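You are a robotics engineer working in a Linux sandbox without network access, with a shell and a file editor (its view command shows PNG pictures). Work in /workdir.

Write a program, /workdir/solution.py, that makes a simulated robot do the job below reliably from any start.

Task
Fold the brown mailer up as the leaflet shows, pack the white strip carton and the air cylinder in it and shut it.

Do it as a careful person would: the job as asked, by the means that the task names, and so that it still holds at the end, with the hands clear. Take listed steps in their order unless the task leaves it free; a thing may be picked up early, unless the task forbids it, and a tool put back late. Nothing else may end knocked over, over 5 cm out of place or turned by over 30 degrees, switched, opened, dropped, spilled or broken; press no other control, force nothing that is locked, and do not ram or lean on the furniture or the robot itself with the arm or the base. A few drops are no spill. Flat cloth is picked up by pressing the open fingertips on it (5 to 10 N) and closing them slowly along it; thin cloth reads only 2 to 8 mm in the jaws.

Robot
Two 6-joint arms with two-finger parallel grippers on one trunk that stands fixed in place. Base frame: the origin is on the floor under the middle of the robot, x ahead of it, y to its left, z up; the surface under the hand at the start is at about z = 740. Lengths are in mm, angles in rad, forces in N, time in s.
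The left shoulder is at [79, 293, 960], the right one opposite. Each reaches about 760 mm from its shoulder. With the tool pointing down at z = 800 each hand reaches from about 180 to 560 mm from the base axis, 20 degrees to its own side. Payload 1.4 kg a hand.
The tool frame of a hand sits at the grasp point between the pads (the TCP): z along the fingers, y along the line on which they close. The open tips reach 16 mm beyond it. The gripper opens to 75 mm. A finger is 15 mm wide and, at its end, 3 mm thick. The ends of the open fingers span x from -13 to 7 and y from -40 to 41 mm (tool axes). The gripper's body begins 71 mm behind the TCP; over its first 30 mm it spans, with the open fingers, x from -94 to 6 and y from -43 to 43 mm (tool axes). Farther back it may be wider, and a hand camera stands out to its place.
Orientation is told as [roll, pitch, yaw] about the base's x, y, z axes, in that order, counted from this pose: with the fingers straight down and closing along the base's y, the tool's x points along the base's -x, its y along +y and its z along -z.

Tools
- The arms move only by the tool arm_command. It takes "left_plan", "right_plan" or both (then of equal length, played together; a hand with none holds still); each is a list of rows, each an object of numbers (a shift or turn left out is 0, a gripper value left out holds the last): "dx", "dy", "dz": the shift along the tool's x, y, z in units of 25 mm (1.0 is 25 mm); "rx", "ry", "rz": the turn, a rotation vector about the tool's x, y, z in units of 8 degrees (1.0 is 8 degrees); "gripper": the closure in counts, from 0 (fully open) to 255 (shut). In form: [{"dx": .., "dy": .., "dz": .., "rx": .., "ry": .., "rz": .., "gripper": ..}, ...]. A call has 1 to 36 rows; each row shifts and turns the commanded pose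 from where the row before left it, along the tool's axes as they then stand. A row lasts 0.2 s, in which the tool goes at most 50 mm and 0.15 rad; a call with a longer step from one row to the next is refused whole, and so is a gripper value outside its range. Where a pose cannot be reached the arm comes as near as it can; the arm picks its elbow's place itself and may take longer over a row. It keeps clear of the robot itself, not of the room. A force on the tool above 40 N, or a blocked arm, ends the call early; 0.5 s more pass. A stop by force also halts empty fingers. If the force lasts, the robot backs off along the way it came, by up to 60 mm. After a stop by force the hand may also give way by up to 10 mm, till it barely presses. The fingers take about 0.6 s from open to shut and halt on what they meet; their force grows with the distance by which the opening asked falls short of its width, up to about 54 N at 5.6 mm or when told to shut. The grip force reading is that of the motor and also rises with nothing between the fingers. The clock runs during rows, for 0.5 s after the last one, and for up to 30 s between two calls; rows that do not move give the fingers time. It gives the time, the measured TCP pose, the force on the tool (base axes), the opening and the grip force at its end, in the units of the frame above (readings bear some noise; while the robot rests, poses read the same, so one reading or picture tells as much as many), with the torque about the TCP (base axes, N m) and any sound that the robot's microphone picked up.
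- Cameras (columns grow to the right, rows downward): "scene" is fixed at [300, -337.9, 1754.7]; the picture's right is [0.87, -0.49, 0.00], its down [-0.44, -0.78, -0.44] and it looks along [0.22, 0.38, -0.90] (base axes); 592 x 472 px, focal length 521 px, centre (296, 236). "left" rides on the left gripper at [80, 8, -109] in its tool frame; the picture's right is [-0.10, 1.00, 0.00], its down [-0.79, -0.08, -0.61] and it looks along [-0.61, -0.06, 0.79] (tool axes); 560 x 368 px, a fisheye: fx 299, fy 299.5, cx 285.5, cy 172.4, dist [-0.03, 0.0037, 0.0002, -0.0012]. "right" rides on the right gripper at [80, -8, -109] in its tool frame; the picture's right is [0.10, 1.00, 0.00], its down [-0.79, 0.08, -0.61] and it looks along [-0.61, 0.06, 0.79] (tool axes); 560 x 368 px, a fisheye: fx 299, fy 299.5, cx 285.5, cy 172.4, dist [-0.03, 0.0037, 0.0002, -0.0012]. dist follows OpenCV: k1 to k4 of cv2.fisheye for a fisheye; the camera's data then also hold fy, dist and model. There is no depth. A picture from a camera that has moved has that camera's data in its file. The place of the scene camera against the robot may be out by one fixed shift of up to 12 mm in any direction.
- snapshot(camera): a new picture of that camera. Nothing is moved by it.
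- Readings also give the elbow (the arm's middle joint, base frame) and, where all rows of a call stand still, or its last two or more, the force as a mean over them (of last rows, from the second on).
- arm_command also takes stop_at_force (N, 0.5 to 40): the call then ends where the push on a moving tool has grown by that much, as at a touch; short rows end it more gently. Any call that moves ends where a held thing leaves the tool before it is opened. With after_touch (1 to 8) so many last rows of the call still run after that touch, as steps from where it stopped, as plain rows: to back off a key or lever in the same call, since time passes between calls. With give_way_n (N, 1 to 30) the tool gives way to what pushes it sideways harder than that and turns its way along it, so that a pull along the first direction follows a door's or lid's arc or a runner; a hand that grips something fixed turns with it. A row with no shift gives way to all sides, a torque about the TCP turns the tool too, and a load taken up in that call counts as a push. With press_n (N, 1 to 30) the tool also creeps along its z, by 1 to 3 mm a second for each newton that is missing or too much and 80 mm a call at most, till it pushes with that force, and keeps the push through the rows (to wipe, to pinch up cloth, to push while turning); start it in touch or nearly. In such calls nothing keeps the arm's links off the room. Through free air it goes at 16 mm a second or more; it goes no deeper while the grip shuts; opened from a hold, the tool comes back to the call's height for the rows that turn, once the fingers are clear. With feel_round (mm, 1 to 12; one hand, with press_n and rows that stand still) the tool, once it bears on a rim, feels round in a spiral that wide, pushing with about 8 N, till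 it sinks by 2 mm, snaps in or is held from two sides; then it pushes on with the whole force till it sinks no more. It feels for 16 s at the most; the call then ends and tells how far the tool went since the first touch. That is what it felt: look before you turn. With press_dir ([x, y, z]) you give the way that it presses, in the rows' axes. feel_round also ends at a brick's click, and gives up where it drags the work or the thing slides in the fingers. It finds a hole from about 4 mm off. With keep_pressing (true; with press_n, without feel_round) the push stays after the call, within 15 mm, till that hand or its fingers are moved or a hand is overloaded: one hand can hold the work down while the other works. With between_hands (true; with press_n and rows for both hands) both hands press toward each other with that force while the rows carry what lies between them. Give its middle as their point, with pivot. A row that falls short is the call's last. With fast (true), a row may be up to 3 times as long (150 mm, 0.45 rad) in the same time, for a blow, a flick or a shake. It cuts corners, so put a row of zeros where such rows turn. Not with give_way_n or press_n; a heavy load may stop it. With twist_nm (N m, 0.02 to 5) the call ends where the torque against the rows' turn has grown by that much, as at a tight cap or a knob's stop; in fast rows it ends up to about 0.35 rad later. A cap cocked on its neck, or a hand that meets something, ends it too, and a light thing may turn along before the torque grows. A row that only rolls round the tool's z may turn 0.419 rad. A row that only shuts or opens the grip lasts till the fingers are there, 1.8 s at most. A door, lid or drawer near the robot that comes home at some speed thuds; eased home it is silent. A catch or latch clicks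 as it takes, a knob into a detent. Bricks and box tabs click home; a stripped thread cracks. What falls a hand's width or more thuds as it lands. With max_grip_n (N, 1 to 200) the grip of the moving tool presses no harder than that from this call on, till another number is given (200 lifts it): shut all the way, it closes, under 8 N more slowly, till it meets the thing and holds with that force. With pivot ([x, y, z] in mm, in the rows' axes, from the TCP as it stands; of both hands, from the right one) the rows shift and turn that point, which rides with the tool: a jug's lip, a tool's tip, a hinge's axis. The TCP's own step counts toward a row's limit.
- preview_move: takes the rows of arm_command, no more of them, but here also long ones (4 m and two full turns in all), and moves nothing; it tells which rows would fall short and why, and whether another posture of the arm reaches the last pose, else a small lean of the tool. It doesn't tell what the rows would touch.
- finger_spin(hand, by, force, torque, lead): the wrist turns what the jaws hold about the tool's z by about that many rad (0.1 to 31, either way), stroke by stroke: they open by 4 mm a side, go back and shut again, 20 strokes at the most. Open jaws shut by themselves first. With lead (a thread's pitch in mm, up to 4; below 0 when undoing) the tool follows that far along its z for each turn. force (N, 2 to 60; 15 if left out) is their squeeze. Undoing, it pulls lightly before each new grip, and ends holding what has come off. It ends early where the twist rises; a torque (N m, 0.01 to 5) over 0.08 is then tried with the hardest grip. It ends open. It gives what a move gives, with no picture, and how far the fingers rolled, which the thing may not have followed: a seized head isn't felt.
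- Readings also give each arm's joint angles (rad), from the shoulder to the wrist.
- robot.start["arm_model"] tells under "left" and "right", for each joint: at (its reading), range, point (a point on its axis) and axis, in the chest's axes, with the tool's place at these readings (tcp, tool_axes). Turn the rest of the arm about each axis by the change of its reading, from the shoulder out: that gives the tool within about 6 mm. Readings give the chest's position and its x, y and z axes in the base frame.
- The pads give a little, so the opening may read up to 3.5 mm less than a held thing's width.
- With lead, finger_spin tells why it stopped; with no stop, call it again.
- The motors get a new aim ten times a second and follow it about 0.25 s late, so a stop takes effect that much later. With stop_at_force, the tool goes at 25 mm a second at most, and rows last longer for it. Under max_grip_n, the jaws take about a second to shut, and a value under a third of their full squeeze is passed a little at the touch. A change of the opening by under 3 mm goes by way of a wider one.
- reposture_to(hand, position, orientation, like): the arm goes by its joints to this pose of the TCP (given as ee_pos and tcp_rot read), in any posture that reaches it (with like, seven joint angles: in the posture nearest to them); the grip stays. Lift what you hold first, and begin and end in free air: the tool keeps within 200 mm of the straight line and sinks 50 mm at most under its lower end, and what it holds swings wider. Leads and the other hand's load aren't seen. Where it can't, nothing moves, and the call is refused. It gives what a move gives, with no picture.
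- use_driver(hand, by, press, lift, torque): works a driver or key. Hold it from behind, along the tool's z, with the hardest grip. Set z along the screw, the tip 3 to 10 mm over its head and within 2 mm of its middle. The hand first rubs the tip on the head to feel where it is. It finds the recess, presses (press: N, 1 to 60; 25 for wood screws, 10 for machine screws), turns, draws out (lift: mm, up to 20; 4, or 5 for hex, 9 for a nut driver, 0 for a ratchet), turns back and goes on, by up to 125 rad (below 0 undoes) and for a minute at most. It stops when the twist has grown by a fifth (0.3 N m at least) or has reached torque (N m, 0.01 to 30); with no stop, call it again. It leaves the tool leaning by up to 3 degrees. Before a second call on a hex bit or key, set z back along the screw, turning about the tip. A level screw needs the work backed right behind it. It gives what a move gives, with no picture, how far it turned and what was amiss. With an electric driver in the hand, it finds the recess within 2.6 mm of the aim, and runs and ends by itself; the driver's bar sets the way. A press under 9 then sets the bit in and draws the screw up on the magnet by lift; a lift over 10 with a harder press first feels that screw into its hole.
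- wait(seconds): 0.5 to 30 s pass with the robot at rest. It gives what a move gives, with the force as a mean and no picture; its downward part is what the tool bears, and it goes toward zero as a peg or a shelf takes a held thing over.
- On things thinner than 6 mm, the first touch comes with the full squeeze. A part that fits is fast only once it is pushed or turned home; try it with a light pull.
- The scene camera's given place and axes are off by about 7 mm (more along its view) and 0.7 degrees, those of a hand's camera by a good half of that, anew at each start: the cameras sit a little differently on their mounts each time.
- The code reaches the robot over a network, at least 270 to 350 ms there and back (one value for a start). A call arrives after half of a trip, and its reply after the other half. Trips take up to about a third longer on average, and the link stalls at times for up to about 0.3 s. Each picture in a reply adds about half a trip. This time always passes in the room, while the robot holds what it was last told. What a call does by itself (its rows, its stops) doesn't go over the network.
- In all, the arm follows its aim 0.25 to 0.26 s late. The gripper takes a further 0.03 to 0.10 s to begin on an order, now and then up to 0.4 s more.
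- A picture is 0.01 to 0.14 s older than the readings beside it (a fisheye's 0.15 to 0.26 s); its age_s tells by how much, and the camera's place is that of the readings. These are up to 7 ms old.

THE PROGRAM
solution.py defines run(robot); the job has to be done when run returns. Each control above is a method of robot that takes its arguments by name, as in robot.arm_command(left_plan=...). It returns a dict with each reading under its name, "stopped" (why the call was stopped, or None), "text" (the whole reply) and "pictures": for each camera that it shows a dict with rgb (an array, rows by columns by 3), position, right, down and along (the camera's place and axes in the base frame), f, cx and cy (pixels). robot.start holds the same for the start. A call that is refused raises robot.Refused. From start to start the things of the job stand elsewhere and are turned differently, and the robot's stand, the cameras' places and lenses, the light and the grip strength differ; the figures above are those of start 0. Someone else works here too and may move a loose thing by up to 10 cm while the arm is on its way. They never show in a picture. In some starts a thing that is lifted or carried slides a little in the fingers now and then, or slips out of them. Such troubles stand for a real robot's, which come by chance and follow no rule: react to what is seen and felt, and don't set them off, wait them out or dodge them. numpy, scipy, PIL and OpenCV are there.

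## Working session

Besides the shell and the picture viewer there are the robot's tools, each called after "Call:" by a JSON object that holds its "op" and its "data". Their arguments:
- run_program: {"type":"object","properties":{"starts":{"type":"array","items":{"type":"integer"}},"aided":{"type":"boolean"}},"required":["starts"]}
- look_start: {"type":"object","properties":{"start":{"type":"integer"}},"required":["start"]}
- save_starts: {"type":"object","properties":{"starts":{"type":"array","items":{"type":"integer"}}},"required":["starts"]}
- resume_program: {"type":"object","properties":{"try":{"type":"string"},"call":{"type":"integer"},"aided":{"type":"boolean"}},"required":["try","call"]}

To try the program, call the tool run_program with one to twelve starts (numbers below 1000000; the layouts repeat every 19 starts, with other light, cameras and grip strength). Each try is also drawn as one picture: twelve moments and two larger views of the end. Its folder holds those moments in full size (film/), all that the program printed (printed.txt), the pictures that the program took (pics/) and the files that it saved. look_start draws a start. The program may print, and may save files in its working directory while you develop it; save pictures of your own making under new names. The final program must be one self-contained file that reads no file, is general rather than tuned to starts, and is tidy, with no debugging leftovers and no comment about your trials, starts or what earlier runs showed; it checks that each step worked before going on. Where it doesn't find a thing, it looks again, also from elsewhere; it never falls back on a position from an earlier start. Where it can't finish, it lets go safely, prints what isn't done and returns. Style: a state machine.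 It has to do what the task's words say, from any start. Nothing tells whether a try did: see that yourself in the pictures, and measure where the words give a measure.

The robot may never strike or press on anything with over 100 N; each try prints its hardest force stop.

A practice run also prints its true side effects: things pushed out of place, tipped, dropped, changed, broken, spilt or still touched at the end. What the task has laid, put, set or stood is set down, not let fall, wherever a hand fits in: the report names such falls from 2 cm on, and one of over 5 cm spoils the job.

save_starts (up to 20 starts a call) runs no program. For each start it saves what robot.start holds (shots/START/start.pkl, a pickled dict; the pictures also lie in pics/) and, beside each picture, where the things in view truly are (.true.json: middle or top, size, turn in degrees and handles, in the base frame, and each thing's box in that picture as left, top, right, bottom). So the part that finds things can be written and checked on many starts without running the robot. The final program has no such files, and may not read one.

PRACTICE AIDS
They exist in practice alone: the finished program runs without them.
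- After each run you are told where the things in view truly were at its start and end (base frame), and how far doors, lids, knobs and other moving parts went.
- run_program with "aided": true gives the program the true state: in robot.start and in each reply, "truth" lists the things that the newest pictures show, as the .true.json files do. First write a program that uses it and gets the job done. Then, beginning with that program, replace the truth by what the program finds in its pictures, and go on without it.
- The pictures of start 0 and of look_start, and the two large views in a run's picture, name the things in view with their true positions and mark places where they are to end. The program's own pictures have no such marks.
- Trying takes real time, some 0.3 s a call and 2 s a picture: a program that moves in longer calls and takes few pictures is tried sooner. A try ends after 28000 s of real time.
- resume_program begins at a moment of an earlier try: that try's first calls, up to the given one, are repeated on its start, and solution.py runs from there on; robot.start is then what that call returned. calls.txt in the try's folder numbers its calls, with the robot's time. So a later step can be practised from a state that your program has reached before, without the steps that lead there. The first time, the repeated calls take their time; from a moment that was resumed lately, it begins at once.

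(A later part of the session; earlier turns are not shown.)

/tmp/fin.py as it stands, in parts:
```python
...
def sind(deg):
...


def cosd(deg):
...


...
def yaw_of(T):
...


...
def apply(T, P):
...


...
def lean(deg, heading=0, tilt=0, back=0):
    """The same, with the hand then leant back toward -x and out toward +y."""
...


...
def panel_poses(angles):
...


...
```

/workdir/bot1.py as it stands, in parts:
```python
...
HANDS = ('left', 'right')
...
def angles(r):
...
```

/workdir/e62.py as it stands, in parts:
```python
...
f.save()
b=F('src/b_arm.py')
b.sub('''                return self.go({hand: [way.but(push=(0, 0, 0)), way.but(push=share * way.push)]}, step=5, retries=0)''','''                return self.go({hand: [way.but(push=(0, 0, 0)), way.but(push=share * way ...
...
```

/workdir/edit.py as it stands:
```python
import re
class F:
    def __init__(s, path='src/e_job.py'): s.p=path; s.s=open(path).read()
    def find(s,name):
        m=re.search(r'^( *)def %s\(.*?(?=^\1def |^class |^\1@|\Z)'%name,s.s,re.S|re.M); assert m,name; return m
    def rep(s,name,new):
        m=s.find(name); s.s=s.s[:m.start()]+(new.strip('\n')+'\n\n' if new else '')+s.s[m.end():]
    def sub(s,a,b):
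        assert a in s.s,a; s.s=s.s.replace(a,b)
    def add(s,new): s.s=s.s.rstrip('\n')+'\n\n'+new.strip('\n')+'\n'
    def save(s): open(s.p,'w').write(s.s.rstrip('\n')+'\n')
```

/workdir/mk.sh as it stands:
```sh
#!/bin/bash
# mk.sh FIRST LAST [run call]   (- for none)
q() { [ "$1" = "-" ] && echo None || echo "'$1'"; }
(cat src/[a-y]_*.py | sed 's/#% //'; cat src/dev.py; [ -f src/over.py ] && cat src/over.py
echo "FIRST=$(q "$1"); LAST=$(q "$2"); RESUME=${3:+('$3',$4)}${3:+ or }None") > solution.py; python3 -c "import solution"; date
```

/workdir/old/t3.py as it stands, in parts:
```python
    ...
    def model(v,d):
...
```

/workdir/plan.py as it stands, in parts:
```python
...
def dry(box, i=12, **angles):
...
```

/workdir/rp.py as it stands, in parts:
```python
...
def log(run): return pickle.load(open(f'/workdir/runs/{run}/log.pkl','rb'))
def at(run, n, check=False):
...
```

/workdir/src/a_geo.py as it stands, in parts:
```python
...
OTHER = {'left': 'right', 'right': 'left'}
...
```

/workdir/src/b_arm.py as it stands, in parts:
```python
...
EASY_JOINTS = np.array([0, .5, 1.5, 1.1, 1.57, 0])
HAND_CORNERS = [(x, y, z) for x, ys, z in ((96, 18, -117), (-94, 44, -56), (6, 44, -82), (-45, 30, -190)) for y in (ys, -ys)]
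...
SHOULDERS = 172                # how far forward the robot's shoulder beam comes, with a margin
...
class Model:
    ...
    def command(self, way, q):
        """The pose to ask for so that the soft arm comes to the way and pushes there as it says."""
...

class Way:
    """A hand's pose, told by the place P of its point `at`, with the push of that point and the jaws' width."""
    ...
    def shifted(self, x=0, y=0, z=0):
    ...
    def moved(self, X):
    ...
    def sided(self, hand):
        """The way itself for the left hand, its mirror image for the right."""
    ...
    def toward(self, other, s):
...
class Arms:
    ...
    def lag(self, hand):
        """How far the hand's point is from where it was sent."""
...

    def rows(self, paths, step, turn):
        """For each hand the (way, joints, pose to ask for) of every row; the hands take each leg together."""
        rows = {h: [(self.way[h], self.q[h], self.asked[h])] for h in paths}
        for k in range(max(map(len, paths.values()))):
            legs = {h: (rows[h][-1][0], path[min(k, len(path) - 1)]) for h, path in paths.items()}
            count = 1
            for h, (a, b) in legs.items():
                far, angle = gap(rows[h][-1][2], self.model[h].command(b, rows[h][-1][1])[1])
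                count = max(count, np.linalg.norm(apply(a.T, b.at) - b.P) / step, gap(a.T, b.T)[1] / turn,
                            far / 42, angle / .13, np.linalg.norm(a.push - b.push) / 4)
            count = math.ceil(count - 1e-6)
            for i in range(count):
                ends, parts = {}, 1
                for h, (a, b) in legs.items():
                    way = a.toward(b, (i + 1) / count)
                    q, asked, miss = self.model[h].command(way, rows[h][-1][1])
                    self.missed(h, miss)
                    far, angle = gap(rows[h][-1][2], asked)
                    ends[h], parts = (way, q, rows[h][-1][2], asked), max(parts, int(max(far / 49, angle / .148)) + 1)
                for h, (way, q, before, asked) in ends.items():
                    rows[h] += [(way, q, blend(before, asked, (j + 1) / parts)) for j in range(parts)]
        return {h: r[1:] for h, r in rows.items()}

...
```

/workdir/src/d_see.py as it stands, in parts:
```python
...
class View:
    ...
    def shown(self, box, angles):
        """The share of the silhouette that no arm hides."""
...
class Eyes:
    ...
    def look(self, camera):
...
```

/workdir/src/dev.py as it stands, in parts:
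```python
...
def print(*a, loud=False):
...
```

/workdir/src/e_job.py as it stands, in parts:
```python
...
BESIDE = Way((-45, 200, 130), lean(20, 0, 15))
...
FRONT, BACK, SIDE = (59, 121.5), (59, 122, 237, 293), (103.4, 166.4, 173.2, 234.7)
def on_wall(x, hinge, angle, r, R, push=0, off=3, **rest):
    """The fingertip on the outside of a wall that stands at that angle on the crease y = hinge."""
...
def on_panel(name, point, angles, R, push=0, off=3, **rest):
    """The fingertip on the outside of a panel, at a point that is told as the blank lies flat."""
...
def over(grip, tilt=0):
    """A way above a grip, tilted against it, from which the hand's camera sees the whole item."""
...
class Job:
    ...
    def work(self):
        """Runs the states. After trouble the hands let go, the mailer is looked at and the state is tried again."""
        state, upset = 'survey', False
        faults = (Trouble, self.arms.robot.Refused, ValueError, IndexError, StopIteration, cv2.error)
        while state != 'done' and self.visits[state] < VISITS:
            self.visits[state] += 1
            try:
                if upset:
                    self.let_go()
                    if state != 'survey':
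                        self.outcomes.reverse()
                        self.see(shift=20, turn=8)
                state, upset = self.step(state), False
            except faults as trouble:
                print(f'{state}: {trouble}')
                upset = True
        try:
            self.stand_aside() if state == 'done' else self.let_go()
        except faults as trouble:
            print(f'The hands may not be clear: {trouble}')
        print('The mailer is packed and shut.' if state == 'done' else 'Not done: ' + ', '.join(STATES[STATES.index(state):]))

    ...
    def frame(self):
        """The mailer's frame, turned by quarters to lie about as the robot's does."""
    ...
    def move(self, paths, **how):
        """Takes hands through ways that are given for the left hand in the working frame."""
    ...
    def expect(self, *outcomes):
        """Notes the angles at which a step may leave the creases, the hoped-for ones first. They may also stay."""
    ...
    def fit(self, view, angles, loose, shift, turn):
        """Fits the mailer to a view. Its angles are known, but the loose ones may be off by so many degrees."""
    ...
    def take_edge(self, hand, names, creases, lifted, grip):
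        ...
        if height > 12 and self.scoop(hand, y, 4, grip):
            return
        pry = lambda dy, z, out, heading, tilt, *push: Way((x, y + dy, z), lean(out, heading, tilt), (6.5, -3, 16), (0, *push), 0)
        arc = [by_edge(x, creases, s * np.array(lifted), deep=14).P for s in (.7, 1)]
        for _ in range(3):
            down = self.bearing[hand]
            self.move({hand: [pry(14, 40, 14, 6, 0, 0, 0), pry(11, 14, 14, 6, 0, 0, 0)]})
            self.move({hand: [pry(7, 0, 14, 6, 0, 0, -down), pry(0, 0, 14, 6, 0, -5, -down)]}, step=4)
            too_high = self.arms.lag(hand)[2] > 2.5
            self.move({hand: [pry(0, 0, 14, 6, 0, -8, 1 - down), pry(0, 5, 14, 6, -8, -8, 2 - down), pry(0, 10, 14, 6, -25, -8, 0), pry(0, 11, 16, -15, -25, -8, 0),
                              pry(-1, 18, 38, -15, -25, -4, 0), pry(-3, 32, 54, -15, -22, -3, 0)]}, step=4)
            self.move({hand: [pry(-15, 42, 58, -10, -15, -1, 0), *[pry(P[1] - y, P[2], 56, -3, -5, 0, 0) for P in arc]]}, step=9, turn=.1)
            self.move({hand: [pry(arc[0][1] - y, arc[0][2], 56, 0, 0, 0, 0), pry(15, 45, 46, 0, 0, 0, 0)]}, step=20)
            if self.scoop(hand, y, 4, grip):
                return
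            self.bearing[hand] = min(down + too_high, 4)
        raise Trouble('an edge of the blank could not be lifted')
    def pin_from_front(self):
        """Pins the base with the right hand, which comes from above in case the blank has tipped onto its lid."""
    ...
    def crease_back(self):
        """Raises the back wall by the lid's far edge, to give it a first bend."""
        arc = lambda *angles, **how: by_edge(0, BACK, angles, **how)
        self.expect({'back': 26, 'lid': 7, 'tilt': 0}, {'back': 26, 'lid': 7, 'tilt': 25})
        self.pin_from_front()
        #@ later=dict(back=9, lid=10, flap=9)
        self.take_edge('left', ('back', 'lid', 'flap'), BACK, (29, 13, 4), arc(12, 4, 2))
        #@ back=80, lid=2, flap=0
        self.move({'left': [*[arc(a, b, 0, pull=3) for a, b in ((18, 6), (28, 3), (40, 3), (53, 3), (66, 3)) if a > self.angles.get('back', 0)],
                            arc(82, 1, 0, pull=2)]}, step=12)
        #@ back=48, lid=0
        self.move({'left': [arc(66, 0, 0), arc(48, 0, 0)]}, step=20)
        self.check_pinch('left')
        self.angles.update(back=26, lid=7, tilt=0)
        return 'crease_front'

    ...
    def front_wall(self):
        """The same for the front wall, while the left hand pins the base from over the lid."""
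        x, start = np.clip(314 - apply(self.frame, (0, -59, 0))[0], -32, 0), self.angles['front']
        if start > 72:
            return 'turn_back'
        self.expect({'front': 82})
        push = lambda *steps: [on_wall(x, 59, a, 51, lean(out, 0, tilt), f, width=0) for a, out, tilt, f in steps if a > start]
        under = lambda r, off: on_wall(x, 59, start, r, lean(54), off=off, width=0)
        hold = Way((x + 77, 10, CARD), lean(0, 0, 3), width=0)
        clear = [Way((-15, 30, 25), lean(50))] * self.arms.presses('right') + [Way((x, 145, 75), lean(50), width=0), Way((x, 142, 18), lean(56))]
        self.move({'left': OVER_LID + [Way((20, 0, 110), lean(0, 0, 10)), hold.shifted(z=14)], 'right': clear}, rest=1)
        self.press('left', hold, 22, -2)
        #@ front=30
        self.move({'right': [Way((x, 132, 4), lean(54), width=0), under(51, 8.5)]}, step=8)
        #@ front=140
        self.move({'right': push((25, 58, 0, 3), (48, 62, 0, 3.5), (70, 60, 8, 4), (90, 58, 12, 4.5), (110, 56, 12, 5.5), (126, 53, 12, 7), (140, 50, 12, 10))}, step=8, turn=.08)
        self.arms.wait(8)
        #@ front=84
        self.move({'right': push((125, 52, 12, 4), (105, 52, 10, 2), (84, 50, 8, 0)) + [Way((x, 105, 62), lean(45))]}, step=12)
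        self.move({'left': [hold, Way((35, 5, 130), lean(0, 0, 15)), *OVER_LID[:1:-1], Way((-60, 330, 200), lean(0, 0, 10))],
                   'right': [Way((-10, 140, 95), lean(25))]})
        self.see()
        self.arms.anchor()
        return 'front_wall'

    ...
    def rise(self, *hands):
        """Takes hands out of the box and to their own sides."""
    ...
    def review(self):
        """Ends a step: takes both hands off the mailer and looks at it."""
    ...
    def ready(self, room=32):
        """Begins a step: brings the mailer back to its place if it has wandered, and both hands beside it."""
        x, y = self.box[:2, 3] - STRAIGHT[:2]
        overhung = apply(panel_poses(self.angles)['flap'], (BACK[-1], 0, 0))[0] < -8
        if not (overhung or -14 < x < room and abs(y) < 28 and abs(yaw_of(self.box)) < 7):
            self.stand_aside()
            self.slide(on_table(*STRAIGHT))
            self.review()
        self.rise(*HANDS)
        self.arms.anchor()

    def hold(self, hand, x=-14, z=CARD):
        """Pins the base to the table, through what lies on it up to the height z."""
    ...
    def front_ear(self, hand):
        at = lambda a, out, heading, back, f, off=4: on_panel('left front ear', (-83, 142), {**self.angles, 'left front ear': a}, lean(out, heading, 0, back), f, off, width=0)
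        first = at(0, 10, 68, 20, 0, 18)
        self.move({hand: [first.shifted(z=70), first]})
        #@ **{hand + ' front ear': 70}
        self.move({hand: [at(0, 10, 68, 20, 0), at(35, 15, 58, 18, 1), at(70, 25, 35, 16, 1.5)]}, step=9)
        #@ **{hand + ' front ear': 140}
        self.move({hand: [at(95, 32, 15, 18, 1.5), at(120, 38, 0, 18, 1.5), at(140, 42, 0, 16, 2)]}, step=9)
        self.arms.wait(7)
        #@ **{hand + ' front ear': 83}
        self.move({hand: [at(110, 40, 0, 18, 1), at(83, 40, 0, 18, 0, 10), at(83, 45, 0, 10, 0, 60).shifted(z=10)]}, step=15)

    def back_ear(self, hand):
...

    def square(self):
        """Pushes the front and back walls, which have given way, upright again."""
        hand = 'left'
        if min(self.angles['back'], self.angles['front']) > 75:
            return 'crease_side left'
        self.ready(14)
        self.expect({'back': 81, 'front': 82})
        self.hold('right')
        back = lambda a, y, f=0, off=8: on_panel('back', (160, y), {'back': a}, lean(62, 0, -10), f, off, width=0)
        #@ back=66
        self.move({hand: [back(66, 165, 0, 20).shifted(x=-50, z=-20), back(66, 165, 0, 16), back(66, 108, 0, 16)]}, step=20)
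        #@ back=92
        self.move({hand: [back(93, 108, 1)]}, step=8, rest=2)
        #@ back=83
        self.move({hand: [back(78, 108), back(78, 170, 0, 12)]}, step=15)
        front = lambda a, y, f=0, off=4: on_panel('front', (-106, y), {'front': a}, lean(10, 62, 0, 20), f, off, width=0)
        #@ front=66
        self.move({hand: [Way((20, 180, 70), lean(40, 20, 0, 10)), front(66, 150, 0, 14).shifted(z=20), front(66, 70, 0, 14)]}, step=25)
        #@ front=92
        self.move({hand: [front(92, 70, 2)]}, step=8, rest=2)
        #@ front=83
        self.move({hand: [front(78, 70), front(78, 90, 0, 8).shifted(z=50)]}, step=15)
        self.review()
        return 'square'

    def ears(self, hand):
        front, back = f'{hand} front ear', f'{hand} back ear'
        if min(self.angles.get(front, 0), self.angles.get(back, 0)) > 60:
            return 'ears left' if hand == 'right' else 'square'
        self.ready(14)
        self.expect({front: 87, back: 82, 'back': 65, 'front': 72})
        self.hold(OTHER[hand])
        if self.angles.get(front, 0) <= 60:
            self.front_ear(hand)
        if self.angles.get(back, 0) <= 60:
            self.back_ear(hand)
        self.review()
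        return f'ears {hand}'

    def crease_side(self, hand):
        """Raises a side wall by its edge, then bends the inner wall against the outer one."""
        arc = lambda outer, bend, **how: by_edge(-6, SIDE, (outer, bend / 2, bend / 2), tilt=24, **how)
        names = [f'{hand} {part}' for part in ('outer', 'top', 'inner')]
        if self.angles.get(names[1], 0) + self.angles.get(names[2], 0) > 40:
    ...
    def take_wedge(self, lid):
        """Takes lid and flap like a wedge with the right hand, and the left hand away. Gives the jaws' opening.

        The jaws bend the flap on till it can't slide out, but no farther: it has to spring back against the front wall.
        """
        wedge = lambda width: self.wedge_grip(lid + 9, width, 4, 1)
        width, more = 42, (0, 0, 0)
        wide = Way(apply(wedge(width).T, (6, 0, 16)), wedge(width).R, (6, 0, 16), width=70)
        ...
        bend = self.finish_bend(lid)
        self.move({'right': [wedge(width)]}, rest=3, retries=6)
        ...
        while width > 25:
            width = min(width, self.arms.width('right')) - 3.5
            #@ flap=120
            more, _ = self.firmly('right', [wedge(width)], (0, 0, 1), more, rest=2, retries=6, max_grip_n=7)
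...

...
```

```bash
cd /workdir && grep -n "def lag" -A5 src/b_arm.py; sed -n '/^== .* crease_back/,/^== .* roll_side left/p' runs/068_start184/trace.txt | grep "take_edge:2[24]\|TROUB" | cut -c1-100; cat > ed2.py <<'E'
from edit import F
f=F('src/e_job.py')
f.sub("ValueError, IndexError, StopIteration","ValueError, LookupError, ArithmeticError, StopIteration")
f.sub('''        self.pin_from_front()
        self.expect({'front': 14, 'back': 25}, {'front': 14, 'back': 25, 'tilt': 22})
''','''        self.angles.update(front=14, back=25)
        self.expect({}, {'tilt': 22})
        self.pin_from_front()
''')
f.sub('''        x, start = np.clip(314 - apply(self.frame, (0, -59, 0))[0], -32, 0), self.angles['front']
        if start > 72:
            return 'turn_back'
        self.expect({'front': 82})
        push = lambda *steps: [on_wall(x, 59, a, 51, lean(out, 0, tilt), f, width=0) for a, out, tilt, f in steps if a > start]
''','''        x, start = np.clip(314 - apply(self.frame, (0, -59, 0))[0], -32, 0), self.angles['front']
        if start > 72:
            return 'turn_back'
        self.expect({'front': 82})
        push = lambda *steps: [on_wall(x, 59, a, 51, lean(out, 0, tilt), f, width=0) for a, out, tilt, f in steps if a > start]
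        farthest = (140, 50, 12, 10)
        room = self.arms.room('right', push(farthest)[0].sided('right').moved(self.frame))
        x = min(x + max(0, 4 + 6 * self.visits['front_wall'] - room), 8)
''')
f.sub('''(126, 53, 12, 7), (140, 50, 12, 10))}, step=8, turn=.08)
''','''(126, 53, 12, 7), farthest)}, step=8, turn=.08)
        short = self.arms.lag('right') @ self.frame[:3, :3] @ (0, sind(farthest[0]), cosd(farthest[0]))
        self.expect({'front': 82 - .9 * np.clip(short, 0, 30)})
''')
f.sub('''        self.expect({front: 87, back: 82, 'back': 65, 'front': 72})
''','''        front_in, back_in = {front: 87, 'front': 72}, {back: 82, 'back': 65}
        self.expect({**front_in, **back_in}, front_in, back_in)
''')
f.save()
f=F('src/b_arm.py')
f.sub('''    def rows(self, paths, step, turn):''','''    def room(self, hand, way):
        """How far ahead of the shoulders the robot takes the hand to be when it is asked for that way."""
        return apply(self.model[hand].command(way, EASY_JOINTS)[1], HAND_CORNERS)[:, 0].min() - SHOULDERS

    def rows(self, paths, step, turn):''')
f.save()
E
python3 ed2.py; grep -n "def take_wedge" -A24 src/e_job.py | tail -10
```

```text
161:    def lag(self, hand):
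162-        """How far the hand's point is from where it was sent."""
163-        way = self.way[hand]
164-        return way.P - apply(self.tool(hand), way.at)
165-
166-    def sync(self, hand):
85 take_edge:22 l(293,0,0)d(-5,-2,2)F(5,-3,1)w0
86 take_edge:24 l(290,0,32)d(-10,-3,6)F(-0,1,1)w0
96 take_edge:22 l(293,0,0)d(-2,-2,-1)F(5,3,2)w0
97 take_edge:24 l(290,0,32)d(3,-3,-0)F(3,2,-0)w0 M(337,-50,90.0) B=5 flap=1 lid=5
197 take_edge:22 l(-6,235,0)d(0,-4,-1)F(2,5,-0)w0 LBe=87
198 take_edge:24 l(-6,232,32)d(2,-13,6)F(-1,-0,1)w0 Li=1 Lt=1 Lw=1
205 take_edge:22 l(-6,235,0)d(2,-4,0)F(-0,6,0)w0
206 take_edge:24 l(-6,232,32)d(1,-11,6)F(1,0,-1)w0 Li=1 Lt=1 Lw=1
213 take_edge:22 l(-6,235,0)d(0,-4,-0)F(3,5,-1)w0
214 take_edge:24 l(-6,232,32)d(2,-12,7)F(-6,-2,2)w0 Li=1 Lt=1 Lw=1
TROUBLE 219 crease_side left an edge of the blank could not be lifted [('crease_side', 1661), ('take
236 take_edge:22 l(-6,235,0)d(-1,-4,-1)F(-4,4,1)w0 Lt=0
237 take_edge:24 l(-6,232,32)d(-0,-4,4)F(-2,0,-1)w0 M(376,14,0.3) Li=8 Lo=11 Lt=8
1054-            #@ flap=120
1055-            more, _ = self.firmly('right', [wedge(width)], (0, 0, 1), more, rest=2, retries=6, max_grip_n=7)
1056-            self.arms.wait(.8)
1057-            if self.flap_in_jaws(lid + 9) > WEDGE_FLAP:
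1058-                return width
1059-        raise Trouble('lid and flap are not between the jaws')
1060-
1061-    def lower_wedge(self, width):
1062-        """Carries the wedge down till the flap is behind the front wall. Gives how far the hand is led ahead."""
1063-        ahead = 0
```

```bash
cd /workdir && cat > ed3.py <<'E'
from edit import F
f=F('src/e_job.py')
f.sub("too_high = self.arms.lag(hand)[2] > 2.5","too_high = self.arms.lag(hand)[2] < -2.5")
f.sub('''        self.angles.update(front=14, back=25)
        self.expect({}, {'tilt': 22})
''','''        self.angles['front'] = 14
        self.expect({'back': 25}, {'back': 25, 'tilt': 22})
''')
f.sub("width, more = 42, (0, 0, 0)","width, squeeze, more = 42, 7, (0, 0, 0)")
f.sub('''            width = min(width, self.arms.width('right')) - 3.5
''','''            if self.arms.width('right') > width + 1.8 and squeeze < 13:
                squeeze += 2
            else:
                width = min(width, self.arms.width('right')) - 3.5
''')
f.sub("retries=6, max_grip_n=7)","retries=6, max_grip_n=squeeze)")
f.save()
E
python3 ed3.py; ./mk.sh - -; cat > p15.py <<'E'
from rp import *
import glob
for run in ('068_start198','067_start179','068_start199','068_start211'):
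    L=log(run); k=next(k for k,l in enumerate(L) if 'front_wal:10' in l[0])
    for v in (1,3):
        j=at(run,k-1,True); j.box=L[k][2]['box'].copy(); j.angles=dict(L[k][2]['angles']); j.arms.ang=dict(j.angles); j.visits['front_wall']=v; j.see=lambda *a,**k:None; j.arms.obs=[]
        print('#',run,v); j.front_wall()
for d in sorted(glob.glob('runs/06[78]_start*')):
    L=log(d[5:]); o=[]
    for h,k in zip(('right','left'),[k for k,l in enumerate(L) if 'front_ear:3' in l[0]]):
        j=at(d[5:],k); first=SOL.on_panel('left front ear', (-83, 142), {**j.angles, 'left front ear': 0}, SOL.lean(10, 68, 0, 20), 0, 18, width=0)
        o+=[round(j.arms.room(h,w.sided(h).moved(j.frame))) for w in (first,first.shifted(z=70))]
    print(d[-3:],o,end=' ')
E
python3 p15.py | cut -c1-1200
```

```text
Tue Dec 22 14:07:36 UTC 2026
# 068_start198 1
 0 351.0 front_wal:13 cam-cam=104(right) l-q4=0.18
 3 360.3 front_wal:18 cam-cam=181(right)
 5 377.7 front_wal:24 cam-cam=169(left)
# 068_start198 3
 0 351.0 front_wal:13 cam-cam=105(right) l-q4=0.18 l-jump=0.32
 1 353.7 front_wal:14 l-box=6(body/lid) l-q4=0.18
 2 355.8 front_wal:16 l-box=6(body/lid)
 3 360.3 front_wal:18 l-box=6(body/lid)
 4 371.6 front_wal:23 l-box=6(body/lid)
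 5 377.7 front_wal:24 l-box=6(body/lid) cam-cam=169(left) l-jump=0.32
# 067_start179 1
 0 279.3 front_wal:13 cam-cam=169(left)
 3 288.6 front_wal:18 r-bar=24(cam/bar) cam-cam=181(right)
 5 306.0 front_wal:24 cam-cam=169(left)
# 067_start179 3
 0 279.3 front_wal:13 cam-cam=169(left)
 5 306.0 front_wal:24 cam-cam=169(left)
# 068_start199 1
 0 276.5 front_wal:13 cam-cam=167(left)
 3 285.8 front_wal:18 hands=24(body/finger+) cam-cam=182(right)
 5 303.2 front_wal:24 cam-cam=164(left)
# 068_start199 3
 0 276.7 front_wal:13 cam-cam=167(left)
 3 286.0 front_wal:18 hands=23(body/finger+)
 5 303.4 front_wal:24 cam-cam=164(left)
# 068_start211 1
 0 273.0 front_wal:13 cam-cam=159(left)
 3 282.3 front_wal:18 hands=9(body/finger+) l-box=-4(finger-/front) r-bar=24(cam/bar) cam-cam=182(right)
 4 293.6 front_wal:23 hands=13(body/finger+) l-box=-4(finger-/front)
 5 299.7 front_wal:24 cam-cam=159(left)
# 068_start211 3
 0 273.0 front_wal:13 cam-cam=159(left)
 3 282.3 front_wal:18 hands=10(body/finger+) l-box=-4(finger-/front)
 4 293.6 front_wal:23 hands=13(body/finger+) l-box=-3(finger-/front)
 5 299.7 front_wal:24 cam-cam=159(left)
163 [29, 30, 32, 33] 179 [20, 21, 26, 26] 183 [24, 25, 31, 32] 184 [39, 40, 22, 24] 187 [19, 20, 24, 25] 188 [34, 34, 15, 16] 189 [41, 42, 29, 30] 190 [34, 35, 18, 19] 191 [31, 32, 17, 18] 192 [21, 23, 11, 11] 193 [27, 28, 24, 25] 197 [38, 39, 22, 24] 183 [23, 24, 29, 30] 184 [37, 38, 21, 23] 198 [22, 23, 27, 28] 199 [20, 21, 29, 30] 200 [37, 37, 32, 33] 202 [26, 27, 30, 31] 203 [30, 31, 12, 15] 204 [28, 29, 23, 24] 209 [] 211 [23, 25, 15, 16] 213 [30, 31, 21, 22] 221 [25, 26, 29, 30] 
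```

```bash
cd /workdir && cat > p16.py <<'E'
from rp import *
import glob
for d in sorted(glob.glob('runs/06[678]_start*')):
    L=log(d[5:]); o=[]
    for h,k in zip(('right','left'),[k for k,l in enumerate(L) if 'back_ear:10' in l[0]]):
        n=next(n for n in range(k,len(L)) if L[n][0].startswith('snap'))
        j=at(d[5:],n); j.arms.robot.compare=lambda *a:None; v=j.eyes.look('scene')
        fi,bi={f'{h} front ear':87,'front':72},{f'{h} back ear':82,'back':65}
        if v.shown(j.box,{**j.angles,**fi,**bi})<=.45: o.append('hidden'); continue
        r=[j.fit(v,{**j.angles,**a},{},10,3).overlap for a in ({**fi,**bi},fi,bi,{**bi,'front':30})]
        o.append([round(x-r[0]) for x in r[1:]])
    print(d[-3:],o)
E
python3 p16.py
```

```text
161 [[-515, -333, -3376], [-347, -272, -2598]]
163 ['hidden', 'hidden']
175 [[-415, -445, -3091], [-407, -106, -2538]]
176 [[-412, -254, -3178], [-436, -218, -2625]]
177 [[-608, -521, -4430], [-534, -115, -3416]]
179 []
180 [[-284, -181, -2113], [-268, -155, -1742]]
181 [[-216, -97, -1758], [-233, -130, -1506]]
182 [[-330, -204, -2319], [-270, -172, -1863]]
185 [[-272, -115, -2152], [-199, -109, -1725]]
186 [[7, -3, -2011], [-269, 0, -1975]]
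163 ['hidden', 'hidden']
179 [[-340, -336, -3315], [-463, -235, -2899]]
183 [[-532, -457, -3780], [-448, -78, -2998]]
184 [[-398, -207, -3086], [-418, -135, -2357]]
187 [[-402, -13, -2952], [-331, -9, -2284]]
188 [[-336, -270, -3536], [-350, -68, -2798]]
189 [[-282, -101, -2652], [-260, -131, -2417]]
190 [[-526, -303, -3919], [-379, -255, -3009]]
191 [[-379, -118, -2758], [-315, -92, -2166]]
192 [[-474, -192, -3936], [-432, -57, -3088]]
193 [[-470, -134, -3459], [-352, -44, -2694]]
197 [[-356, -122, -2431], [-311, -98, -1969]]
183 [[-538, -296, -3724], [-440, -84, -2981]]
184 [[-382, -203, -3029], [-422, -109, -2404]]
198 [[-62, -115, -219], [-231, 48, 395]]
199 [[-248, -139, -1564], [-186, -105, -1220]]
200 [[-271, -233, -2741], [-360, -94, -2302]]
202 [[-481, -14, -3308], [-371, -4, -2520]]
203 [[-476, -402, -3114], [-332, -100, -2345]]
204 [[-137, -119, -1804], [-199, -108, -1718]]
209 []
211 [[-553, -10, -4141], [-422, -9, -3210]]
213 [[-504, -149, -3338], [-390, -91, -2676]]
221 [[-467, -443, -3150], [-330, -91, -2405]]
```

```bash
cd /workdir && cat old/over.py; grep -n "def square" -A26 src/e_job.py | grep -n '#[@%]\|front'; cat > ed4.py <<'E'
from edit import F
import re
f=F('src/e_job.py')
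s=open('src/e_job.py').read()
a=s.index("        front = lambda a, y, f=0, off=4: on_panel('front'"); b=s.index("        self.review()\n        return 'square'")
old=s[a:b]
f.sub(old,'''        self.raise_front(hand)
''')
f.sub("[back(78, 108), back(78, 170, 0, 12)]}, step=15)","[back(78, 108), back(78, 170, 0, 12), Way((20, 180, 70), lean(40, 20, 0, 10))]}, step=15)")
f.sub('''    def square(self):''','''    def raise_front(self, hand):
        """Pushes the front wall upright with a fingertip. If it leans far out, its edge is brought up first."""
        front = lambda a, y, f=0, off=4: on_panel('front', (-106, y), {'front': a}, lean(10, 62, 0, 20), f, off, width=0)
        edge = lambda a, f, off: Way((-59 - 62 * cosd(a) - off, 70, 62 * sind(a) - 12), lean(10, 62, 0, 8), push=(f, 0, 0), width=0)
        start = max(self.angles['front'], 20)
        if start < 64:
            self.move({hand: [edge(start, 0, 18).shifted(z=70), edge(start, 0, 18)]})
            #@ front=70
            self.move({hand: [edge(a, 1.5, 4) for a in np.linspace(start, 70, 4)]}, step=6)
        else:
            self.move({hand: [front(66, 150, 0, 14).shifted(z=20), front(66, 70, 0, 14)]}, step=25)
        #@ front=92
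        self.move({hand: [front(92, 70, 2)]}, step=8, rest=2)
        #@ front=82
        self.move({hand: [front(78, 70), front(78, 90, 0, 8).shifted(z=50)]}, step=15)

    def square(self):''')
f.sub('''        front_in, back_in = {front: 87, 'front': 72}, {back: 82, 'back': 65}
        self.expect({**front_in, **back_in}, front_in, back_in)
        self.hold(OTHER[hand])
        if self.angles.get(front, 0) <= 60:
            self.front_ear(hand)
        if self.angles.get(back, 0) <= 60:
            self.back_ear(hand)
''','''        self.hold(OTHER[hand])
        if self.angles['front'] < 58:
            self.expect({'front': 80})
            self.raise_front(hand)
        else:
            front_in, back_in = {front: 87, 'front': 72}, {back: 82, 'back': 65}
            self.expect({**front_in, **back_in}, front_in, back_in, {**back_in, 'front': 30})
            if self.angles.get(front, 0) <= 60:
                self.front_ear(hand)
            if self.angles.get(back, 0) <= 60:
                self.back_ear(hand)
''')
f.sub("self.move({hand: [first.shifted(z=70), first]})","self.move({hand: [at(0, 10, 68, 14, 0, 18).shifted(-16, 0, 70), at(0, 10, 68, 20, 0, 18)]})")
f.sub("        first = at(0, 10, 68, 20, 0, 18)\n","")
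f.sub('''        overhung = apply(panel_poses(self.angles)['flap'], (BACK[-1], 0, 0))[0] < -8
        if not (overhung or -14 < x < room and abs(y) < 28 and abs(yaw_of(self.box)) < 7):
''','''        wall_free = self.angles['front'] > 55 and apply(panel_poses(self.angles)['flap'], (BACK[-1], 0, 0))[0] > -8
        if wall_free and not (-14 < x < room and abs(y) < 28 and abs(yaw_of(self.box)) < 7):
''')
f.save()
E
python3 ed4.py; grep -n "def on_panel" -A8 src/e_job.py; ./mk.sh - -; cat > p17.py <<'E'
from rp import *
for st,A in (('ears left',{'front':72,'back':66}),('ears left',{'front':30,'back':66}),('ears right',{'front':30,'back':66}),('ears right',{'front':81,'back':77}),('square',{'front':70,'back':66}),('square',{'front':58,'back':66})):
    j=dry((376,10,0)); j.angles={**A,'lid':6}
    if st=='square': j.angles.update({f'{h} {e} ear':84 for h in HANDS for e in ('front','back')})
    j.arms.ang=dict(j.angles); j.arms.quiet=True; j.rise(*HANDS); j.arms.quiet=False; j.arms.obs=[]; j.see=lambda *a,**k:None
    print('#',st,A); getattr(j,st.split()[0])(*st.split()[1:])
E
python3 p17.py | cut -c1-150
```

```text
TMAX = 2000
_cp = Job.check_pinch; ONCE = []
def _c(self, hand):
    _cp(self, hand); s = self.arms.robot.start
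    if hand == 'right' and not ONCE:
        ONCE.append(1)
        if round(s['left_ee_pos'][0] * 10) % 3 == 1:
            print('FORCED twist', loud=True); self.box = on_table(self.box[0, 3] - 14, self.box[1, 3] + 5, 98)
Job.check_pinch = _c
2:763-        """Pushes the front and back walls, which have given way, upright again."""
4:765-        if min(self.angles['back'], self.angles['front']) > 75:
7:768-        self.expect({'back': 81, 'front': 82})
10:771-        #@ back=66
12:773-        #@ back=92
14:775-        #@ back=83
16:777-        front = lambda a, y, f=0, off=4: on_panel('front', (-106, y), {'front': a}, lean(10, 62, 0, 20), f, off, width=0)
17:778-        #@ front=66
18:779-        self.move({hand: [Way((20, 180, 70), lean(40, 20, 0, 10)), front(66, 150, 0, 14).shifted(z=20), front(66, 70, 0, 14)]}, step=25)
19:780-        #@ front=92
20:781-        self.move({hand: [front(92, 70, 2)]}, step=8, rest=2)
21:782-        #@ front=83
22:783-        self.move({hand: [front(78, 70), front(78, 90, 0, 8).shifted(z=50)]}, step=15)
27:788-        front, back = f'{hand} front ear', f'{hand} back ear'
49:def on_panel(name, point, angles, R, push=0, off=3, **rest):
50-    """The fingertip on the outside of a panel, at a point that is told as the blank lies flat."""
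51-    T = panel_poses(angles)[name]
52-    return Way(apply(T, (*point, -off)), R, push=push * T[:3, 2], **rest)
53-
54-
55-def by_edge(x, creases, angles, deep=18, tilt=0, pull=0, down=0, width=PINCH):
56-    """The jaws on the free edge of a strip of panels; its creases and, last, its edge lie flat at the given y."""
57-    P, turned = np.array([x, creases[0], CARD / 2]), 0
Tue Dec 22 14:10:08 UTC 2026
# ears left {'front': 72, 'back': 66}
 3  12.0 front_ear:2  cam-cam=180(left)
 4  14.7 front_ear:4  l-box=3(finger-/left front ear)
 5  17.2 front_ear:6  l-box=6(finger-/left front ear)
 7  29.6 back_ear:3   l-tab=6(body) l-q4=0.15 l-jump=0.31
# ears left {'front': 30, 'back': 66}
 3  11.6 raise_fro:6  l-bar=12(cam/bar) cam-cam=164(left)
 4  14.9 raise_fro:8  l-bar=14(cam/bar) l-box=3(finger+/left front ear) cam-cam=174(left)
# ears right {'front': 30, 'back': 66}
 3  11.6 raise_fro:6  r-bar=12(cam/bar) cam-cam=164(right)
 4  14.9 raise_fro:8  r-bar=13(cam/bar) r-box=3(finger-/right front ear) cam-cam=174(right)
# ears right {'front': 81, 'back': 77}
 3  12.0 front_ear:2  cam-cam=182(right)
 4  14.7 front_ear:4  r-box=5(finger+/right front ear)
 5  17.2 front_ear:6  r-box=4(finger+/right front ear)
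 7  29.6 back_ear:3   r-jump=0.31
 9  34.8 back_ear:7   r-box=2(body/right wing)
# square {'front': 70, 'back': 66}
 3  12.2 square:10    MISS left (0, 3) l-q4=0.03
 4  14.9 square:12    r-box=-9(yawmotor/flap) l-q4=0.10
 5  18.4 square:14    r-box=-7(yawmotor/flap) l-q4=0.03
 6  21.5 raise_fro:10 l-bar=23(cam/bar) cam-cam=181(left)
# square {'front': 58, 'back': 66}
 3  12.2 square:10    MISS left (0, 3) l-q4=0.03
 4  14.9 square:12    r-box=-9(yawmotor/flap) l-q4=0.10
 5  18.4 square:14    r-box=-7(yawmotor/flap) l-q4=0.03
```

```bash
cd /workdir && sed -i 's/62 \* sind(a) - 12), lean(10, 62, 0, 8)/62 * sind(a) - 12), lean(10, 62, 0, 2)/' src/e_job.py && ./mk.sh - - && python3 p17.py | grep -A3 "'front': 30" | cut -c1-150; python3 - <<'E'
from rp import *
j=dry((376,10,0))
for F in (72,81):
  at_=lambda back,hd=68: SOL.on_panel('left front ear', (-83, 142), {'front':F}, SOL.lean(10, hd, 0, back), 0, 18, width=0)
  for top in (at_(20).shifted(z=70),at_(14).shifted(-16,0,70),at_(10).shifted(-16,0,70),at_(10).shifted(-12,0,70)):
    r=lambda w:round(j.arms.room('left',w.moved(j.frame)))
    print(F,[r(SOL.BESIDE.toward(top,s)) for s in np.linspace(0,1,6)],[r(top.toward(at_(20),s)) for s in (.5,1)])
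E
```

```text
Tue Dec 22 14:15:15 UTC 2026
# ears left {'front': 30, 'back': 66}
 3  11.8 raise_fro:6  l-bar=21(cam/bar) cam-cam=174(left)
 4  15.1 raise_fro:8  l-bar=21(cam/bar) l-box=2(finger+/left front ear)
# ears right {'front': 30, 'back': 66}
 3  11.8 raise_fro:6  r-bar=20(cam/bar) cam-cam=174(right)
 4  15.1 raise_fro:8  r-bar=22(cam/bar) r-box=2(finger-/right front ear)
# ears right {'front': 81, 'back': 77}
72 [32, 19, 12, 11, 15, 24] [24, 24]
72 [32, 18, 10, 8, 12, 20] [22, 24]
72 [32, 19, 13, 13, 18, 28] [26, 24]
72 [32, 20, 15, 15, 21, 32] [28, 24]
81 [32, 20, 13, 13, 18, 27] [27, 27]
81 [32, 18, 11, 10, 14, 23] [25, 27]
81 [32, 20, 14, 15, 21, 31] [29, 27]
81 [32, 21, 16, 17, 24, 35] [31, 27]
```

```bash
cd /workdir && sed -i 's/at(0, 10, 68, 14, 0, 18).shifted(-16, 0, 70)/at(0, 10, 68, 10, 0, 18).shifted(-16, 0, 70)/' src/e_job.py && python3 - <<'E'
from rp import *
K={s:[round(float(v),1) for v in log(f'068_start{s}')[0][1]['left_ee_pos']] for s in (200,203,199,202,198,209)}
print(K)
open('src/over.py','w').write(f'''TMAX = 2000
_fe = Job.front_ear; ONCE = []
def _f(self, hand):
    key = [round(float(v), 1) for v in self.arms.robot.start['left_ee_pos']]
    if not ONCE and (key, hand) in (({K[200]}, 'left'), ({K[203]}, 'right')):
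        ONCE.append(1); print('FORCED knock', loud=True)
        w = lambda a, off=-8: on_panel('front', (-106, 70), {{'front': a}}, lean(10, 62, 0, 0), 0, off, width=0)
        self.move({{hand: [w(90, -14).shifted(z=50), w(90, -14)]}})
        self.move({{hand: [w(70), w(50), w(30, -5), w(8, -3), w(30, -10).shifted(z=80)]}}, step=8)
        self.move({{hand: [Way((-30, 170, 60), lean(45, 0, 0, 10))]}})
    else:
        _fe(self, hand)
Job.front_ear = _f
''')
E
./mk.sh - -; cp -r src old/src_069
```

```text
{200: [301.4, 394.4, 1020.8], 203: [300.3, 147.1, 978.5], 199: [247.4, 486.5, 1005.0], 202: [252.1, 98.9, 1009.0], 198: [274.6, 446.3, 948.4], 209: [318.8, 532.8, 952.0]}
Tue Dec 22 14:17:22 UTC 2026
```

Call:
{"op": "run_program", "data": {"starts": [198,199,202,200,203,209,224,225,229,233,234,239], "aided": true}}

```text
start 198: the program ran to its end; ended at 1251 s after 539 calls; force stops 0; side effects: none; picture: runs/069_start198/film.png
truly, at the start (base frame, mm): brown mailer middle [386.0, -60.0, 741.0], turned -85.0 degrees; white strip carton middle [686.0, -251.0, 750.0], turned -177.0 degrees; brown mailer inside top [390.0, -60.0, 743.0], turned -85.0 degrees; air cylinder middle [616.0, 219.0, 749.0], turned -121.0 degrees; leaflet middle [345.0, 611.0, 873.0], turned 180.0 degrees; red plug gauge middle [532.0, -458.0, 782.0], turned -90.0 degrees; brown mailer right inner wall middle [405.0, -264.0, 741.0], turned to 0.0 degrees (shut 90.0, open 0.0); green plug gauge middle [532.0, -528.0, 782.0], turned -90.0 degrees; brown mailer right front ear middle [309.0, -194.0, 741.0], turned to -0.0 degrees (shut 90.0, open 0.0); brown mailer right wall top middle [402.0, -229.0, 741.0], turned to 0.0 degrees (shut 90.0,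 open 0.0); brown mailer right outer wall middle [399.0, -195.0, 741.0], turned to -0.0 degrees (shut 90.0, open 0.0); brown mailer left inner wall middle [367.0, 143.0, 741.0], turned to 0.0 degrees (shut 90.0, open 0.0); brown mailer left wall top middle [370.0, 109.0, 741.0], turned to 0.0 degrees (shut 90.0, open 0.0); brown mailer right back ear middle [487.0, -178.0, 741.0], turned to 0.0 degrees (shut 90.0, open 0.0); brown mailer left outer wall middle [374.0, 74.0, 741.0], turned to -0.0 degrees (shut 90.0, open 0.0); brown mailer left front ear middle [286.0, 57.0, 741.0], turned to -0.0 degrees (shut 90.0, open 0.0)
truly, at the end (base frame, mm): brown mailer middle [390.0, 22.0, 741.0], turned -88.0 degrees; leaflet middle [345.0, 611.0, 873.0], turned 180.0 degrees; brown mailer left wall top middle [387.0, 122.0, 805.0], turned to 77.8 degrees (shut 90.0, open 0.0); brown mailer left front ear middle [351.0, 121.0, 775.0], turned to 89.5 degrees (shut 90.0, open 0.0); brown mailer left outer wall middle [387.0, 125.0, 773.0], turned to 89.7 degrees (shut 90.0, open 0.0); green plug gauge middle [532.0, -528.0, 782.0], turned -90.0 degrees; brown mailer left inner wall middle [387.0, 118.0, 775.0], turned to 101.4 degrees (shut 90.0, open 0.0); red plug gauge middle [532.0, -458.0, 782.0], turned -90.0 degrees; yellow oil bottle middle [562.0, -602.0, 790.0], turned -90.0 degrees
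truly, parts that move: brown mailer right inner wall turns from 90 (shut) to 0 (open) degrees: 0 at the start, -0.1 to 136.3 on the way, 100.8 at the end; brown mailer right front ear turns from 90 (shut) to 0 (open) degrees: -0 at the start, -4.7 to 143.9 on the way, 89.6 at the end; brown mailer right wall top turns from 90 (shut) to 0 (open) degrees: 0 at the start, 0 to 80.4 on the way, 78.4 at the end; brown mailer right outer wall turns from 90 (shut) to 0 (open) degrees: -0 at the start, -0.3 to 90.5 on the way, 89.6 at the end; brown mailer left inner wall turns from 90 (shut) to 0 (open) degrees: 0 at the start, -0.1 to 128 on the way, 101.4 at the end; brown mailer left wall top turns from 90 (shut) to 0 (open) degrees: 0 at the start, 0 to 79.9 on the way, 77.8 at the end; brown mailer right back ear turns from 90 (shut) to 0 (open) degrees: 0 at the start, -8.5 to 134.2 on the way, 89.5 at the end; brown mailer left outer wall turns from 90 (shut) to 0 (open) degrees: -0 at the start, -0.7 to 90.4 on the way, 89.7 at the end
END shut t=1251 ['M(390,22,2.0)', 'LFe=90', 'Li=101', 'Lo=90', 'Lt=78']

start 199: the program ran to its end; ended at 984 s after 410 calls; force stops 0; side effects: none; picture: runs/069_start199/film.png
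truly, at the start (base frame, mm): brown mailer middle [433.0, 15.0, 741.0], turned -61.0 degrees; white strip carton middle [575.0, -217.0, 752.0], turned 112.0 degrees; brown mailer inside top [436.0, 17.0, 743.0], turned -61.0 degrees; air cylinder middle [496.0, 403.0, 749.0], turned 145.0 degrees; green plug gauge middle [532.0, -478.0, 782.0], turned -90.0 degrees; red plug gauge middle [532.0, -408.0, 782.0], turned -90.0 degrees; leaflet middle [345.0, 661.0, 873.0], turned 180.0 degrees; yellow oil bottle middle [562.0, -552.0, 790.0], turned -90.0 degrees; brown mailer left inner wall middle [333.0, 193.0, 741.0], turned to 0.0 degrees (shut 90.0, open 0.0); brown mailer right front ear middle [417.0, -138.0, 741.0], turned to -0.0 degrees (shut 90.0, open 0.0); brown mailer right inner wall middle [533.0, -163.0, 741.0], turned to -0.0 degrees (shut 90.0, open 0.0); brown mailer left wall top middle [350.0, 164.0, 741.0], turned to 0.0 degrees (shut 90.0, open 0.0); brown mailer right wall top middle [516.0, -133.0, 741.0], turned to -0.0 degrees (shut 90.0, open 0.0)
truly, at the end (base frame, mm): brown mailer middle [379.0, 5.0, 741.0], turned -91.0 degrees; leaflet middle [345.0, 661.0, 873.0], turned 180.0 degrees; brown mailer left wall top middle [380.0, 105.0, 805.0], turned to 77.7 degrees (shut 90.0, open 0.0); brown mailer left front ear middle [344.0, 105.0, 775.0], turned to 89.6 degrees (shut 90.0, open 0.0); brown mailer left outer wall middle [380.0, 108.0, 773.0], turned to 89.7 degrees (shut 90.0, open 0.0); green plug gauge middle [532.0, -478.0, 782.0], turned -90.0 degrees; brown mailer left inner wall middle [380.0, 101.0, 775.0], turned to 101.5 degrees (shut 90.0, open 0.0); red plug gauge middle [532.0, -408.0, 782.0], turned -90.0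 degrees
truly, parts that move: brown mailer left inner wall turns from 90 (shut) to 0 (open) degrees: 0 at the start, 0 to 127.4 on the way, 101.5 at the end; brown mailer right front ear turns from 90 (shut) to 0 (open) degrees: -0 at the start, -7 to 145.9 on the way, 89.6 at the end; brown mailer right inner wall turns from 90 (shut) to 0 (open) degrees: -0 at the start, -0 to 134.6 on the way, 101 at the end; brown mailer left wall top turns from 90 (shut) to 0 (open) degrees: 0 at the start, 0 to 79.9 on the way, 77.7 at the end; brown mailer right wall top turns from 90 (shut) to 0 (open) degrees: -0 at the start, -0 to 80.2 on the way, 78.3 at the end; brown mailer left back ear turns from 90 (shut) to 0 (open) degrees: 0 at the start, -7.6 to 140.5 on the way, 89.5 at the end; brown mailer left outer wall turns from 90 (shut) to 0 (open) degrees: -0 at the start, -0.7 to 90.6 on the way, 89.7 at the end; brown mailer left lid wing turns from 90 (shut) to 0 (open) degrees: 0 at the start, 0 to 143.6 on the way, 89.1 at the end
END shut t=984 ['M(379,5,-1.0)', 'LFe=90', 'Li=102', 'Lo=90', 'Lt=78']

start 202: the program ran to its end; ended at 1028 s after 437 calls; force stops 0; side effects: none; picture: runs/069_start202/film.png
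truly, at the start (base frame, mm): brown mailer middle [295.0, -13.0, 741.0], turned -88.0 degrees; white strip carton middle [498.0, -335.0, 750.0], turned -36.0 degrees; brown mailer inside top [299.0, -12.0, 743.0], turned -88.0 degrees; air cylinder middle [407.0, 323.0, 749.0], turned 85.0 degrees; green plug gauge middle [432.0, -528.0, 782.0], turned -90.0 degrees; red plug gauge middle [432.0, -458.0, 782.0], turned -90.0 degrees; yellow oil bottle middle [462.0, -602.0, 790.0], turned -90.0 degrees; brown mailer left front ear middle [202.0, 111.0, 741.0], turned to -0.0 degrees (shut 90.0, open 0.0); brown mailer left outer wall middle [290.0, 122.0, 741.0], turned to -0.0 degrees (shut 90.0, open 0.0); brown mailer left wall top middle [289.0, 157.0, 741.0], turned to 0.0 degrees (shut 90.0, open 0.0); brown mailer left inner wall middle [288.0, 191.0, 741.0], turned to 0.0 degrees (shut 90.0, open 0.0); brown mailer front wall middle [204.0, -15.0, 741.0], turned to 0.0 degrees (shut 90.0, open 0.0); brown mailer left back ear middle [380.0, 116.0, 741.0], turned to 0.0 degrees (shut 90.0, open 0.0); brown mailer back wall middle [385.0, -10.0, 741.0], turned to -0.0 degrees (shut 90.0, open 0.0); brown mailer left lid wing middle [471.0, 108.0, 741.0], turned to 0.0 degrees (shut 90.0, open 0.0); brown mailer right front ear middle [210.0, -141.0, 741.0], turned to -0.0 degrees (shut 90.0, open 0.0)
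truly, at the end (base frame, mm): brown mailer middle [397.0, 8.0, 741.0], turned -90.0 degrees; leaflet middle [245.0, 611.0, 873.0], turned 180.0 degrees; green plug gauge middle [432.0, -528.0, 782.0], turned -90.0 degrees; red plug gauge middle [432.0, -458.0, 782.0], turned -90.0 degrees; yellow oil bottle middle [462.0, -602.0, 790.0], turned -90.0 degrees; brown mailer left wall top middle [398.0, 108.0, 805.0], turned to 77.9 degrees (shut 90.0, open 0.0); brown mailer left front ear middle [361.0, 108.0, 774.0], turned to 89.5 degrees (shut 90.0, open 0.0); brown mailer left outer wall middle [398.0, 111.0, 773.0], turned to 89.6 degrees (shut 90.0, open 0.0); brown mailer left inner wall middle [398.0, 104.0, 775.0], turned to 101.3 degrees (shut 90.0, open 0.0)
truly, parts that move: brown mailer left front ear turns from 90 (shut) to 0 (open) degrees: -0 at the start, -7.4 to 147.8 on the way, 89.5 at the end; brown mailer left outer wall turns from 90 (shut) to 0 (open) degrees: -0 at the start, -0 to 90.6 on the way, 89.6 at the end; brown mailer left wall top turns from 90 (shut) to 0 (open) degrees: 0 at the start, 0 to 79.9 on the way, 77.9 at the end; brown mailer left inner wall turns from 90 (shut) to 0 (open) degrees: 0 at the start, -0.1 to 132.5 on the way, 101.3 at the end; brown mailer front wall turns from 90 (shut) to 0 (open) degrees: 0 at the start, 0 to 138.4 on the way, 83.4 at the end; brown mailer left back ear turns from 90 (shut) to 0 (open) degrees: 0 at the start, -9.8 to 149.5 on the way, 89.5 at the end; brown mailer back wall turns from 90 (shut) to 0 (open) degrees: -0 at the start, -0 to 139.6 on the way, 87.1 at the end; brown mailer left lid wing turns from 90 (shut) to 0 (open) degrees: 0 at the start, -0.1 to 144.7 on the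 way, 89.1 at the end
END shut t=1028 ['M(397,8,0.0)', 'LFe=90', 'Li=101', 'Lo=90', 'Lt=78']

start 200: the program ran to its end; ended at 796 s after 319 calls; force stops 0; side effects: none; picture: runs/069_start200/film.png
truly, at the start (base frame, mm): brown mailer middle [421.0, -210.0, 741.0], turned -72.0 degrees; white strip carton middle [613.0, -381.0, 750.0], turned 14.0 degrees; brown mailer inside top [425.0, -209.0, 743.0], turned -72.0 degrees; air cylinder middle [569.0, 239.0, 749.0], turned 120.0 degrees; leaflet middle [345.0, 511.0, 873.0], turned 180.0 degrees; brown mailer right front ear middle [375.0, -358.0, 741.0], turned to -0.0 degrees (shut 90.0, open 0.0); red plug gauge middle [532.0, -558.0, 782.0], turned -90.0 degrees; brown mailer right inner wall middle [483.0, -405.0, 741.0], turned to 0.0 degrees (shut 90.0, open 0.0); brown mailer right wall top middle [473.0, -372.0, 741.0], turned to 0.0 degrees (shut 90.0, open 0.0); brown mailer front wall middle [335.0, -238.0, 741.0], turned to 0.0 degrees (shut 90.0, open 0.0); green plug gauge middle [532.0, -628.0, 782.0], turned -90.0 degrees; brown mailer right outer wall middle [462.0, -339.0, 741.0], turned to -0.0 degrees (shut 90.0, open 0.0)
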